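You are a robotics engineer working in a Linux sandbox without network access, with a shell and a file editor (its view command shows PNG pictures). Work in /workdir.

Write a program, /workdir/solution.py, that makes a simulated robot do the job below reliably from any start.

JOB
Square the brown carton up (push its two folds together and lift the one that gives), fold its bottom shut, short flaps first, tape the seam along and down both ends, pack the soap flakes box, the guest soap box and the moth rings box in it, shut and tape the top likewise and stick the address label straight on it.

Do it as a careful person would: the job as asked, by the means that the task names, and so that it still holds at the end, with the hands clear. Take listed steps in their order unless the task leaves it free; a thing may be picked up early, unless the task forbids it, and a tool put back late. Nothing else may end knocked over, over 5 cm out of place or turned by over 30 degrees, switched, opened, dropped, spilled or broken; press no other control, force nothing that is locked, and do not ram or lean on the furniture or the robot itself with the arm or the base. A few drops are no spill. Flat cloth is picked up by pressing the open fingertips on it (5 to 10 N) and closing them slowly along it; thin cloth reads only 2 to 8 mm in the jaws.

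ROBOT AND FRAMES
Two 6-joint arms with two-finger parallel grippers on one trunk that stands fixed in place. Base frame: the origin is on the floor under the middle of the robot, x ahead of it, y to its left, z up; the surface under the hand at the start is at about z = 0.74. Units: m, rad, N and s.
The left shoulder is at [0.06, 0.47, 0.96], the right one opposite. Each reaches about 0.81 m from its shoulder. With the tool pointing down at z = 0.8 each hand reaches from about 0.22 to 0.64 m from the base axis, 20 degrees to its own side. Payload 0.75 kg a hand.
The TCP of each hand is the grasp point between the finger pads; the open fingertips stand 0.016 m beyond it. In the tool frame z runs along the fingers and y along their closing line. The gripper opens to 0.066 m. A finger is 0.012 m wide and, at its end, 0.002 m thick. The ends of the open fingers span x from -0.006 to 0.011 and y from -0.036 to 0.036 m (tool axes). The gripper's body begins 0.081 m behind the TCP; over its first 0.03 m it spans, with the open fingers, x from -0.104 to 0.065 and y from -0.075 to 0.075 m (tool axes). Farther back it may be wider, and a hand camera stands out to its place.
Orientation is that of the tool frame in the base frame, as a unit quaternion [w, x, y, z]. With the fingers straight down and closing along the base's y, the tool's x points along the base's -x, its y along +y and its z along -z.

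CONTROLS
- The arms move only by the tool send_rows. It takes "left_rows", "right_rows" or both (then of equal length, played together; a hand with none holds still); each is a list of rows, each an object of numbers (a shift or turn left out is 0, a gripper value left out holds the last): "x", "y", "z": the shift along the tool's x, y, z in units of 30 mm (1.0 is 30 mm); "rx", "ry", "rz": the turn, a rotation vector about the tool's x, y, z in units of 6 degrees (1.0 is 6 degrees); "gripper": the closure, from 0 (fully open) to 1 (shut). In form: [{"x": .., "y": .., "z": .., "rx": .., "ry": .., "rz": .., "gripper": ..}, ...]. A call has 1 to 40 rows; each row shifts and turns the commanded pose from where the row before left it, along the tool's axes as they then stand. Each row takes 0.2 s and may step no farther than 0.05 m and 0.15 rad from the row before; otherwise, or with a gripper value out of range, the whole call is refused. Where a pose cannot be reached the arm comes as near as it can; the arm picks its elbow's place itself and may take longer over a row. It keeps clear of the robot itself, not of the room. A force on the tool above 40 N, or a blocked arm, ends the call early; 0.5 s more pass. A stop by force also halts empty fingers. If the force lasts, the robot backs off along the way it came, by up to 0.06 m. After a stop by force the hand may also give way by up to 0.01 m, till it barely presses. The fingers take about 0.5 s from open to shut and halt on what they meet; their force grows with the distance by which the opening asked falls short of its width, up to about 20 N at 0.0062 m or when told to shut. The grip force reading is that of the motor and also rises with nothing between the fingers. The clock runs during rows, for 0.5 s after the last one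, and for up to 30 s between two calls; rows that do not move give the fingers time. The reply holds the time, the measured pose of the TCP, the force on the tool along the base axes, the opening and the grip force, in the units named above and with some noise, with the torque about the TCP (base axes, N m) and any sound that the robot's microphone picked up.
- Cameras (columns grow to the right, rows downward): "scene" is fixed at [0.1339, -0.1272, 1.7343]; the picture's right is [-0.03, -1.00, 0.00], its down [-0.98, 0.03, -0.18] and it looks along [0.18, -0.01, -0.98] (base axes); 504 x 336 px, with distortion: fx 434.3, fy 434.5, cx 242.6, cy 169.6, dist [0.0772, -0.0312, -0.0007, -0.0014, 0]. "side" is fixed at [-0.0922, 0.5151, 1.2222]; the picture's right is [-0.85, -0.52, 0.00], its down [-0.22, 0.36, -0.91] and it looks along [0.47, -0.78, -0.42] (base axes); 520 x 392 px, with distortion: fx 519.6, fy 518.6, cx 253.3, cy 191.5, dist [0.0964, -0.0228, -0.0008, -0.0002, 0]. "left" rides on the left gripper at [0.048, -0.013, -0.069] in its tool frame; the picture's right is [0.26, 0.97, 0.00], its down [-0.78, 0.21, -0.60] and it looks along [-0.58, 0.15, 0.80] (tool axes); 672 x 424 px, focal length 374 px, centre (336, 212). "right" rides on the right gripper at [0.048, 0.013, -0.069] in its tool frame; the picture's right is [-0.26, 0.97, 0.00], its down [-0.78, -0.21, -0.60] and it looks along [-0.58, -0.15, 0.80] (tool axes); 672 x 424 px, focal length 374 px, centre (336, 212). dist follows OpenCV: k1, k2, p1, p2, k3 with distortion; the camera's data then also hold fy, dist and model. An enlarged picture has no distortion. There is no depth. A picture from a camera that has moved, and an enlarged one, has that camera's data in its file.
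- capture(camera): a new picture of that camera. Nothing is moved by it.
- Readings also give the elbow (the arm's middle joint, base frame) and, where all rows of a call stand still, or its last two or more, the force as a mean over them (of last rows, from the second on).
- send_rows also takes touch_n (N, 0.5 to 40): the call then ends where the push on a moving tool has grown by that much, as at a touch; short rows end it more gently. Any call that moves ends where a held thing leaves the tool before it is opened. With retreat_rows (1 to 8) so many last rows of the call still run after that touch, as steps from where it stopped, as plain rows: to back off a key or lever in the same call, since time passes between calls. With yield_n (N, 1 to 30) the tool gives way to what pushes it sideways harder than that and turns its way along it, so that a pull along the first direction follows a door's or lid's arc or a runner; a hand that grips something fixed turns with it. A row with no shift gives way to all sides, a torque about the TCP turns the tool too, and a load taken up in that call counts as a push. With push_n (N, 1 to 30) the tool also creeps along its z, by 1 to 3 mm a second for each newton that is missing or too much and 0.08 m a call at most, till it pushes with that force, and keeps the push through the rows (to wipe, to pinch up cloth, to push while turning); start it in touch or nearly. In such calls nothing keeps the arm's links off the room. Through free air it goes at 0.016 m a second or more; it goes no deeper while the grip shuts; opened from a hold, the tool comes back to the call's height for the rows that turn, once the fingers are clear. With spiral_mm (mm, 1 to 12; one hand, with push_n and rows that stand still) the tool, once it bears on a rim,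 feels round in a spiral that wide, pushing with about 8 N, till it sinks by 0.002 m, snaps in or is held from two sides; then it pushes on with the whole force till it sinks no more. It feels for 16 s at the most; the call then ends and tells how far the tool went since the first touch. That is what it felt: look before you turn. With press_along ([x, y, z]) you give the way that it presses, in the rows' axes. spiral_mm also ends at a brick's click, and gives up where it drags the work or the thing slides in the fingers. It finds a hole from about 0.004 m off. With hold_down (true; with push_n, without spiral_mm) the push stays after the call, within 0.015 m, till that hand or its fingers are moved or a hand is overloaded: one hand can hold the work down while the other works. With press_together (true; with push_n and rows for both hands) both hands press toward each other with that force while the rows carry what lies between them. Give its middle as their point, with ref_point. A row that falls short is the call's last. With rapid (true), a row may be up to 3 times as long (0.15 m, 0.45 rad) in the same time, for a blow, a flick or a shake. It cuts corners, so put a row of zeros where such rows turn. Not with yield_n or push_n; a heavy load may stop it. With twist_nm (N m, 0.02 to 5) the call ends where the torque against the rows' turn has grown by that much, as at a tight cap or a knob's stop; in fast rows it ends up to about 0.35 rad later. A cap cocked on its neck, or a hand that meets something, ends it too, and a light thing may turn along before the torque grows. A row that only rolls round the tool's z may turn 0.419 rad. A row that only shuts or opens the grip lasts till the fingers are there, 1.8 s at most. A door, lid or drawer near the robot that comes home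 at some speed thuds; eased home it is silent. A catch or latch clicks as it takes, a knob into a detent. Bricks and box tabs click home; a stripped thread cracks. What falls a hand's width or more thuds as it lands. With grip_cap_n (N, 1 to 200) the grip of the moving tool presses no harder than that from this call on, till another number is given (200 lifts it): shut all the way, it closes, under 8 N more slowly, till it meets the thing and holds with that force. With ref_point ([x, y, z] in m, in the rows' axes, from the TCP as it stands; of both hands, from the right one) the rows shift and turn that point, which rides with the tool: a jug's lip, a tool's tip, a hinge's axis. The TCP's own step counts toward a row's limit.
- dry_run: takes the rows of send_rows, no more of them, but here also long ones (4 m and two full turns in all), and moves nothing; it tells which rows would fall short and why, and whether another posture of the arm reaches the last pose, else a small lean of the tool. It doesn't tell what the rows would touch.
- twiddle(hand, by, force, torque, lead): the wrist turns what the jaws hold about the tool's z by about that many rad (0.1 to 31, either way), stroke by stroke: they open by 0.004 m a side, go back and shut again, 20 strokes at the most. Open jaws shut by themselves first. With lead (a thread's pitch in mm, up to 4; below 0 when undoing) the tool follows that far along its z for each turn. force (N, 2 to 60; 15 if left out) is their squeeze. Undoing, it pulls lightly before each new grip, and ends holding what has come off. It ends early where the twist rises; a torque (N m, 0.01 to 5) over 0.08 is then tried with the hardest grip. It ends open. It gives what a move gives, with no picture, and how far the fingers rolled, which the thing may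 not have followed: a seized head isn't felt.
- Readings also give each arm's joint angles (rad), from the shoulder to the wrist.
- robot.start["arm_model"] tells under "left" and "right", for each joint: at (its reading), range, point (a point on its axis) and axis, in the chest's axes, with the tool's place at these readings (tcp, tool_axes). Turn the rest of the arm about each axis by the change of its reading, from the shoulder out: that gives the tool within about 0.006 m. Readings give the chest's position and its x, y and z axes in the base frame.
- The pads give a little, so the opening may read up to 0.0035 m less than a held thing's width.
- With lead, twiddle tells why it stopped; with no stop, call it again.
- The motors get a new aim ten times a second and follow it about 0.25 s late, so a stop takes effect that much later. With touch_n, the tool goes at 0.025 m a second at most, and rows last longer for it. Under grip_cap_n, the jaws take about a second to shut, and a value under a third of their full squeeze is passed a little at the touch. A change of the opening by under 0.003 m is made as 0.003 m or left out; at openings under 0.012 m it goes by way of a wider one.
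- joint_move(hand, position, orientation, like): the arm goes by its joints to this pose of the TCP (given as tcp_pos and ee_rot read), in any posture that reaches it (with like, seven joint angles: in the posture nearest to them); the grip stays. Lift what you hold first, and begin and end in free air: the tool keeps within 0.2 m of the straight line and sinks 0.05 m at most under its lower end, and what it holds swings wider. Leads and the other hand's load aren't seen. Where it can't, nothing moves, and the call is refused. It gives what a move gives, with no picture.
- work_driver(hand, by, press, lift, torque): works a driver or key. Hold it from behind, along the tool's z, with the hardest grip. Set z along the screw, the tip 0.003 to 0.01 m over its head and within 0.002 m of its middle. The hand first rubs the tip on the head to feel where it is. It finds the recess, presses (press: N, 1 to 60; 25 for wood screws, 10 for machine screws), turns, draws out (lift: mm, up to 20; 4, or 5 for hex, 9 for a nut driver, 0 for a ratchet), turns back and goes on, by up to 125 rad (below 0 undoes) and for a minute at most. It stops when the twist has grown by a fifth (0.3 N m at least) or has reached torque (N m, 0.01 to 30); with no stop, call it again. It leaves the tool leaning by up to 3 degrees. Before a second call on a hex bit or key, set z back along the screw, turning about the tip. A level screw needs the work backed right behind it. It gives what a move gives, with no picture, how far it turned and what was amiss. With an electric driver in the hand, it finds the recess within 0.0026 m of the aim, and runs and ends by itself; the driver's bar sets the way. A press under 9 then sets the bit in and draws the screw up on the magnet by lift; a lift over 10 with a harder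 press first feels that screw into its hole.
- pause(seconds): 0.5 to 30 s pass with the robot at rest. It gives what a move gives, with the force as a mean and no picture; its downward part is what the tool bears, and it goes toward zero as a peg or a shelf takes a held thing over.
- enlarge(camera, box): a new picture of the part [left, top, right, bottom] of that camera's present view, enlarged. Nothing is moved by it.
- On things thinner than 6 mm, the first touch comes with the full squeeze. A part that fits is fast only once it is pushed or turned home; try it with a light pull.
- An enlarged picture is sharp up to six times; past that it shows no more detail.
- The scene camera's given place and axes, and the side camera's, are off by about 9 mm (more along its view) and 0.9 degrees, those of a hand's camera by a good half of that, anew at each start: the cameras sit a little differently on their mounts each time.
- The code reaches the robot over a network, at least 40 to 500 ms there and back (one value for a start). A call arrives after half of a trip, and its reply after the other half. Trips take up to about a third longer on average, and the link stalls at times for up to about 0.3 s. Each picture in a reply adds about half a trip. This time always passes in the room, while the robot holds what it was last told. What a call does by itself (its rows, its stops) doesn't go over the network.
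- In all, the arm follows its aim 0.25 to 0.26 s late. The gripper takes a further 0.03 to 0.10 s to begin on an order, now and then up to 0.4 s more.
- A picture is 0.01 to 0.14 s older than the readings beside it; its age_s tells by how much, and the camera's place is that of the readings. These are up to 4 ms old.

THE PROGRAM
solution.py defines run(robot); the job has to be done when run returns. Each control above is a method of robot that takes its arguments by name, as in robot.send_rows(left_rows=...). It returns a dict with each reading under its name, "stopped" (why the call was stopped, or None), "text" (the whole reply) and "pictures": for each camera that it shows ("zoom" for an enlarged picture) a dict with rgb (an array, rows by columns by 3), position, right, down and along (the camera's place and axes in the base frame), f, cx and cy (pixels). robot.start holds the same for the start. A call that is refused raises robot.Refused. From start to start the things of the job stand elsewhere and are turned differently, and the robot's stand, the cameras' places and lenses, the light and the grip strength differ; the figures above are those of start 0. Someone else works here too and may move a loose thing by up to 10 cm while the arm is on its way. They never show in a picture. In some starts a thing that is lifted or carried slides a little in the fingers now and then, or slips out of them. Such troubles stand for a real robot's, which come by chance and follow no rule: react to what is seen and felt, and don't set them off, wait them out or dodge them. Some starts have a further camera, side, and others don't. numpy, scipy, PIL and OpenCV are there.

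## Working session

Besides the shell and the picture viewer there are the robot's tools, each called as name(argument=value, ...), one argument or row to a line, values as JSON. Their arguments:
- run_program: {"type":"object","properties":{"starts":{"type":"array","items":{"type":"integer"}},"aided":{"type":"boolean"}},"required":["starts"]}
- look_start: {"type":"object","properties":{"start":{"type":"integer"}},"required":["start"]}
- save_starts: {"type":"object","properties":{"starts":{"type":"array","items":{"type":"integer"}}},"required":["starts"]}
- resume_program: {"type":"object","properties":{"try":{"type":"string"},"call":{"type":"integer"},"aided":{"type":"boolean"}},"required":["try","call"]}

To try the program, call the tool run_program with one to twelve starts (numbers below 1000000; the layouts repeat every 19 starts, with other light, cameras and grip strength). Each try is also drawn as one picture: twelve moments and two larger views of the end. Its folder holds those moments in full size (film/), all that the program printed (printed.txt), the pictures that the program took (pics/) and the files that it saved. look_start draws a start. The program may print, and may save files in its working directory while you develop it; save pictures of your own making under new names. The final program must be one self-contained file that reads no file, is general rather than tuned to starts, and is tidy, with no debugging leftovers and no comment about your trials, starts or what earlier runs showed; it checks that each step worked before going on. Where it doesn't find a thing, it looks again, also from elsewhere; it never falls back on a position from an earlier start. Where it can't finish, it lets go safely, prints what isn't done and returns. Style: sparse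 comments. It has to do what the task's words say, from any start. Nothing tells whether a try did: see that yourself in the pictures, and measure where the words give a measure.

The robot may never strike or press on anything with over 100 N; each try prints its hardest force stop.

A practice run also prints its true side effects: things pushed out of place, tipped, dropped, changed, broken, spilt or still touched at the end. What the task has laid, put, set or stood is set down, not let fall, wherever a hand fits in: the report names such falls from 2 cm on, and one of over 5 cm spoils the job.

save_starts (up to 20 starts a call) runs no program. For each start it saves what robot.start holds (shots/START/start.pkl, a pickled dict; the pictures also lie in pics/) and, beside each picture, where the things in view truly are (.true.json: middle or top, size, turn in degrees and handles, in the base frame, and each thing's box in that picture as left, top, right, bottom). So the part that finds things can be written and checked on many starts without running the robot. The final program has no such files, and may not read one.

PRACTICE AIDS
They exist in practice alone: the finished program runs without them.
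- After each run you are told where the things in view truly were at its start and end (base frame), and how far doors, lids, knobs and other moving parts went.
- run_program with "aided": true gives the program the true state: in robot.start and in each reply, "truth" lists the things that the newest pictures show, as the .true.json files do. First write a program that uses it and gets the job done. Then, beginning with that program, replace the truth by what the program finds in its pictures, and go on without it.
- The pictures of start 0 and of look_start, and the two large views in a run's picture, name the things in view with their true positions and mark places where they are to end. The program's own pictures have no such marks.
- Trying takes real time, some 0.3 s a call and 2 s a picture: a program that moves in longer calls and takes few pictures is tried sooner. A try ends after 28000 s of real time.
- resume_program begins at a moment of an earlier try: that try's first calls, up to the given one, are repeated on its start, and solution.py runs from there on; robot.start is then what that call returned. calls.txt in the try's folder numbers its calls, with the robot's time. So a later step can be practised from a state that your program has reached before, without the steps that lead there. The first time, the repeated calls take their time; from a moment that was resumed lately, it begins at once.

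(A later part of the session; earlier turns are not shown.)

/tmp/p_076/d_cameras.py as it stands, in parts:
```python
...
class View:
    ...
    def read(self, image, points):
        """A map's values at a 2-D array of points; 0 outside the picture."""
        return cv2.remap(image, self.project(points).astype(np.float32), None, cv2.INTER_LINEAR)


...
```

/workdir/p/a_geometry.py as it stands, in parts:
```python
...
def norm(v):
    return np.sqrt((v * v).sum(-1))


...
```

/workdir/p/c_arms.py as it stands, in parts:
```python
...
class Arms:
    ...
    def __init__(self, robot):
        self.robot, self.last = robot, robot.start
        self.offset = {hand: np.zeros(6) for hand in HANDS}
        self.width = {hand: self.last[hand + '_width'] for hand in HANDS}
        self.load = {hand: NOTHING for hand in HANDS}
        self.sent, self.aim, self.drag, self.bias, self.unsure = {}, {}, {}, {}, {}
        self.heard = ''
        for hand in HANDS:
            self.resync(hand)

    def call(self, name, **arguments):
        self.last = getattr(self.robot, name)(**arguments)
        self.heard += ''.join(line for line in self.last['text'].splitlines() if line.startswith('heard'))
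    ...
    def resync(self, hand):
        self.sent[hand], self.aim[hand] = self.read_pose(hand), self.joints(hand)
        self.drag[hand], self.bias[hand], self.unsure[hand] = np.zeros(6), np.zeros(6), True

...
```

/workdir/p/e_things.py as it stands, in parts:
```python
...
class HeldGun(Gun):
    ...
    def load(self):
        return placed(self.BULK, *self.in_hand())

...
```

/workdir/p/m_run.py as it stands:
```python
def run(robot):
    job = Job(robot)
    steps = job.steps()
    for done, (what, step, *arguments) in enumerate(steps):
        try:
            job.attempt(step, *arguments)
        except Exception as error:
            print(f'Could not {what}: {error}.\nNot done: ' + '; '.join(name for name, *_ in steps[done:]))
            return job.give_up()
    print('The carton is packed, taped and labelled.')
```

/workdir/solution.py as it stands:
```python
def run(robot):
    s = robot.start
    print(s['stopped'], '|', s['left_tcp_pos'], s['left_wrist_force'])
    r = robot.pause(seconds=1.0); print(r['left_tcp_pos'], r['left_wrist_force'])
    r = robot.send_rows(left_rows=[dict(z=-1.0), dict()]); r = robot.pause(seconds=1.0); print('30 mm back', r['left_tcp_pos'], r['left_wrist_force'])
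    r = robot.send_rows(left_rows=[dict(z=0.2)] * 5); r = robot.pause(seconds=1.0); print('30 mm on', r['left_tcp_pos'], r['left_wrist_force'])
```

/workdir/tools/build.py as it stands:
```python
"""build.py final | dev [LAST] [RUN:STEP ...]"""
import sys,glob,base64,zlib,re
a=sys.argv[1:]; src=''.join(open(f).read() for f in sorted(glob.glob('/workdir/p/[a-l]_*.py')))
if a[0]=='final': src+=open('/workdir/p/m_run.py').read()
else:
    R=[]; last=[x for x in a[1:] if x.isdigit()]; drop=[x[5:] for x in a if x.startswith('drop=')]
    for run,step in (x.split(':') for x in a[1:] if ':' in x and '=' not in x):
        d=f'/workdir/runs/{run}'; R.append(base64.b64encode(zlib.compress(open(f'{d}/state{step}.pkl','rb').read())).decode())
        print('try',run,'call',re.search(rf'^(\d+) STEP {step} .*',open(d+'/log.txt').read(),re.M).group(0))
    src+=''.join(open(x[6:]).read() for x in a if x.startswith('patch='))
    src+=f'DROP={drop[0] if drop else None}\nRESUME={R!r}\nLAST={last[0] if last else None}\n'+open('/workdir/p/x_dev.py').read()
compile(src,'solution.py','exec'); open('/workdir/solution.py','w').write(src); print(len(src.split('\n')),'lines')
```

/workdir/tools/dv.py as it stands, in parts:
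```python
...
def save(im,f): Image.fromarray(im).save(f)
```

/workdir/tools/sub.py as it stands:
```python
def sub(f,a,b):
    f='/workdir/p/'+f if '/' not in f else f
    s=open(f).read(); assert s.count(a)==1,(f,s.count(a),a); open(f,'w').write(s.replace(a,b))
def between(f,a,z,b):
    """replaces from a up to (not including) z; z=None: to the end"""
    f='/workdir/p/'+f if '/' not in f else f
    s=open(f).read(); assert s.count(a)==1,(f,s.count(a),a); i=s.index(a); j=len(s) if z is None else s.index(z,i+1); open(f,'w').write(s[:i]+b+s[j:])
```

```bash
cd /workdir && cat > /tmp/e4.py <<'E'
exec(open('/workdir/tools/sub.py').read())
sub('c_arms.py','''            for hand in HANDS:
                if name == 'pause' or hand + '_rows' in arguments or hand == arguments.get('hand'):
                    self.resync(hand)
            return False
''','''            # A stop resets the commanded poses of both hands.
            for hand in HANDS:
                self.resync(hand)
            return False
''')
E
python /tmp/e4.py; ls runs/106_start121/pics | tail -12 | tr '\n' ' '; python - <<'E'
from PIL import Image
import glob
ims=[]
for s in (121,122,123,125,126,127,128,129,130):
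    f=sorted(glob.glob(f'/workdir/runs/106_start{s}/pics/*.png'),key=lambda f:int(f.split('/')[-1].split('_')[0]))
    ims.append([Image.open([x for x in f if k in x][-1]).resize((336,212),Image.LANCZOS) for k in('left','right')])
im=Image.new('RGB',(336*4,212*5))
for i,(a,b) in enumerate(ims):
    im.paste(a,((i%2)*672,(i//2)*212)); im.paste(b,((i%2)*672+336,(i//2)*212))
im.save('/workdir/view/a.png')
E
```

```text
877_zoom.json 877_zoom.png 878_left.json 878_left.png 879_right.json 879_right.png 881_zoom.json 881_zoom.png 882_left.json 882_left.png 883_right.json 883_right.png 
```

View /workdir/view/a.png

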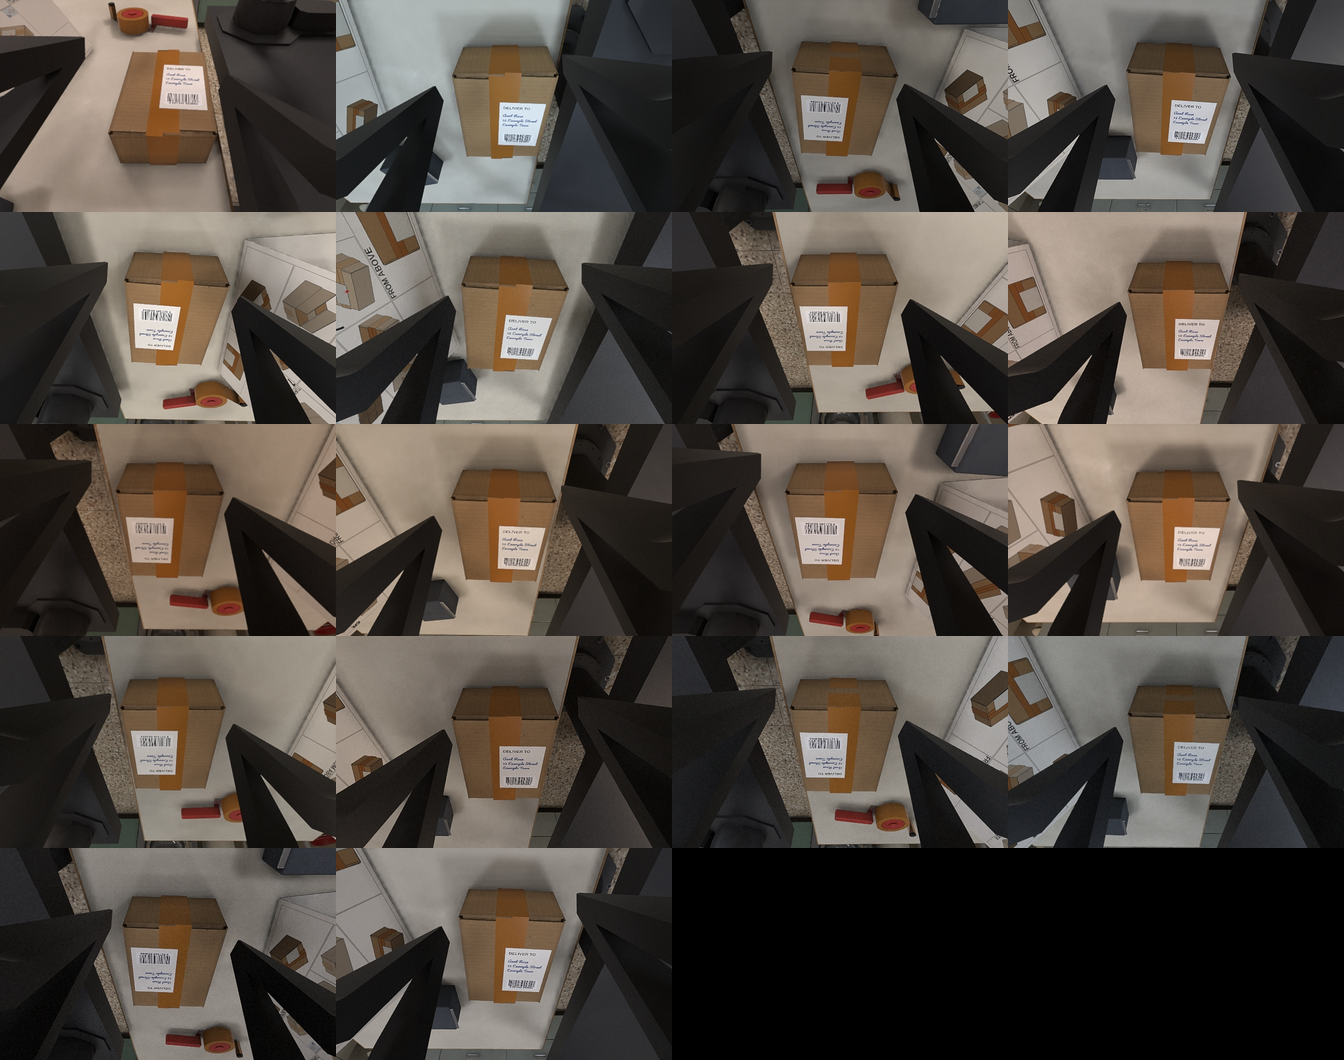

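```bash
cd /workdir && python - <<'E'
from PIL import Image
import glob,numpy as np,cv2
f=sorted(glob.glob('/workdir/runs/106_start123/pics/*.png'),key=lambda f:int(f.split('/')[-1].split('_')[0]))
z=[x for x in f if 'zoom' in x][:4]
ims=[Image.open(x) for x in z]; print([i.size for i in ims])
w,h=ims[0].size
im=Image.new('RGB',(2*w,2*h))
for i,a in enumerate(ims): im.paste(a,((i%2)*w,(i//2)*h))
s=Image.open('/workdir/runs/106_start123/film/00_0s.png'); print(s.size)
im.crop((int(w*.6),0,int(w*1.7),int(h*1.2))).save('/workdir/view/a.png')
E
```

```text
[(504, 332), (504, 332), (504, 332), (504, 332)]
(640, 400)
```

View /workdir/view/a.png

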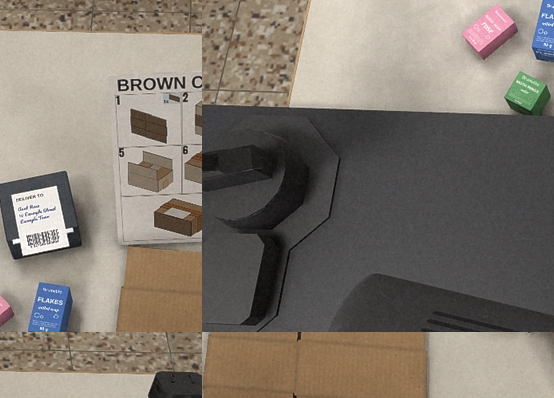

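```bash
cd /workdir && python - <<'E'
from PIL import Image
import glob,numpy as np,cv2,json
best=[]
for f in glob.glob('/workdir/runs/106_start123/pics/*.png'):
    if 'left' not in f and 'right' not in f: continue
    p=json.load(open(f[:-3]+'json')); d=np.array([0.58,-0.22,0.85])-p['position']; a=d@np.array(p['along'])/np.linalg.norm(d)
    best.append((a-0.3*abs(np.linalg.norm(d)-0.35)+0.2*d[0]/np.linalg.norm(d),f))
best.sort(reverse=True)
im=Image.new('RGB',(1344,424))
for i,(a,f) in enumerate(best[:2]): im.paste(Image.open(f),(672*i,0))
im.save('/workdir/view/a.png')
E
```

```text
(no output)
```

View /workdir/view/a.png

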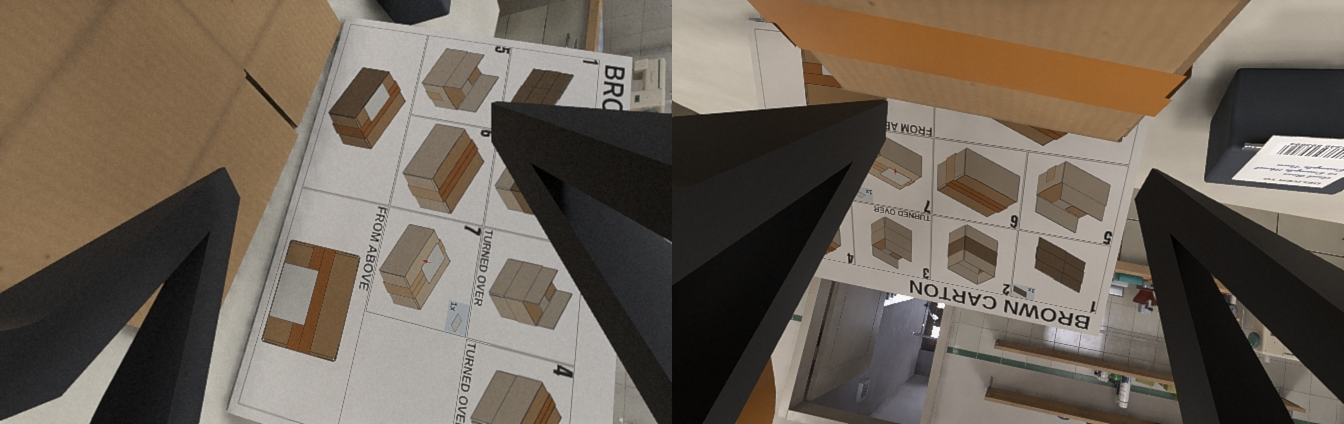

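```bash
cd /workdir && python - <<'E'
from PIL import Image
import glob,pickle
im=Image.new('RGB',(1344,848))
for j,s in enumerate((93,98)):
    f=sorted(glob.glob(f'/workdir/runs/101_start{s}/pics/*.png'),key=lambda f:int(f.split('/')[-1].split('_')[0]))
    sc=[x for x in f if 'scene' in x][-1]; r=[x for x in f if 'right' in x][-3]
    im.paste(Image.open(sc).resize((636,424),Image.LANCZOS),(0,424*j)); im.paste(Image.open(r),(672,424*j))
im.save('/workdir/view/a.png')
E
grep -h "DROPPED" runs/101_start9*/printed.txt | cut -c1-160
```

```text
321 take_gun.hang DROPPED at [0.4766, -0.6177, 1.0557] [([0.358, -0.665, 0.769], -51.0, 0)]
380 tape_right.edge DROPPED at [0.3361, -0.4856, 1.0765] []
347 tape_right.top DROPPED at [0.3381, -0.3801, 1.1034] [([0.365, -0.29, 1.052], 68.0, 81)]
403 to lay_gun DROPPED at [0.3584, -0.4085, 1.1651] [([0.371, -0.31, 1.067], 83.0, 87)]
333 take_gun.hang DROPPED at [0.6571, -0.5805, 0.9982] [([0.665, -0.4, 0.768], 17.0, 178)]
374 tape_right.edge DROPPED at [0.2682, -0.5321, 1.0012] [([0.286, -0.4, 0.962], 80.0, 90)]
676 tape_right.edge DROPPED at [0.2659, -0.5093, 1.0557] []
```

View /workdir/view/a.png

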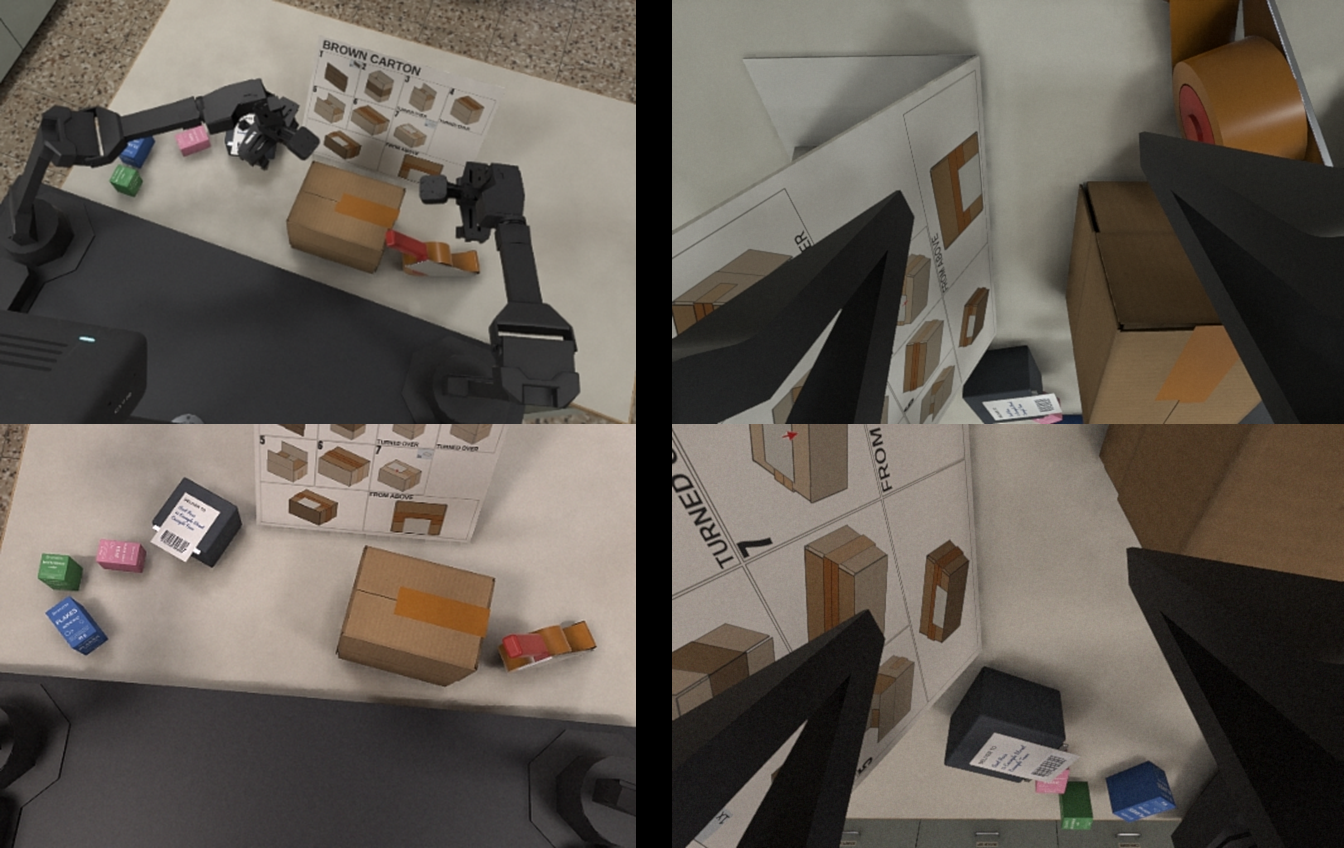

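```bash
cd /workdir && python tools/build.py dev && OMP_NUM_THREADS=1 timeout 560 python tools/smoke.py 7 9 2>&1 | tail -3 | cut -c1-200
```

```text
2776 lines
495 to pack_box Try 1 of 6: test.
finished | call 830 real 27 MB 99
calls 831
```

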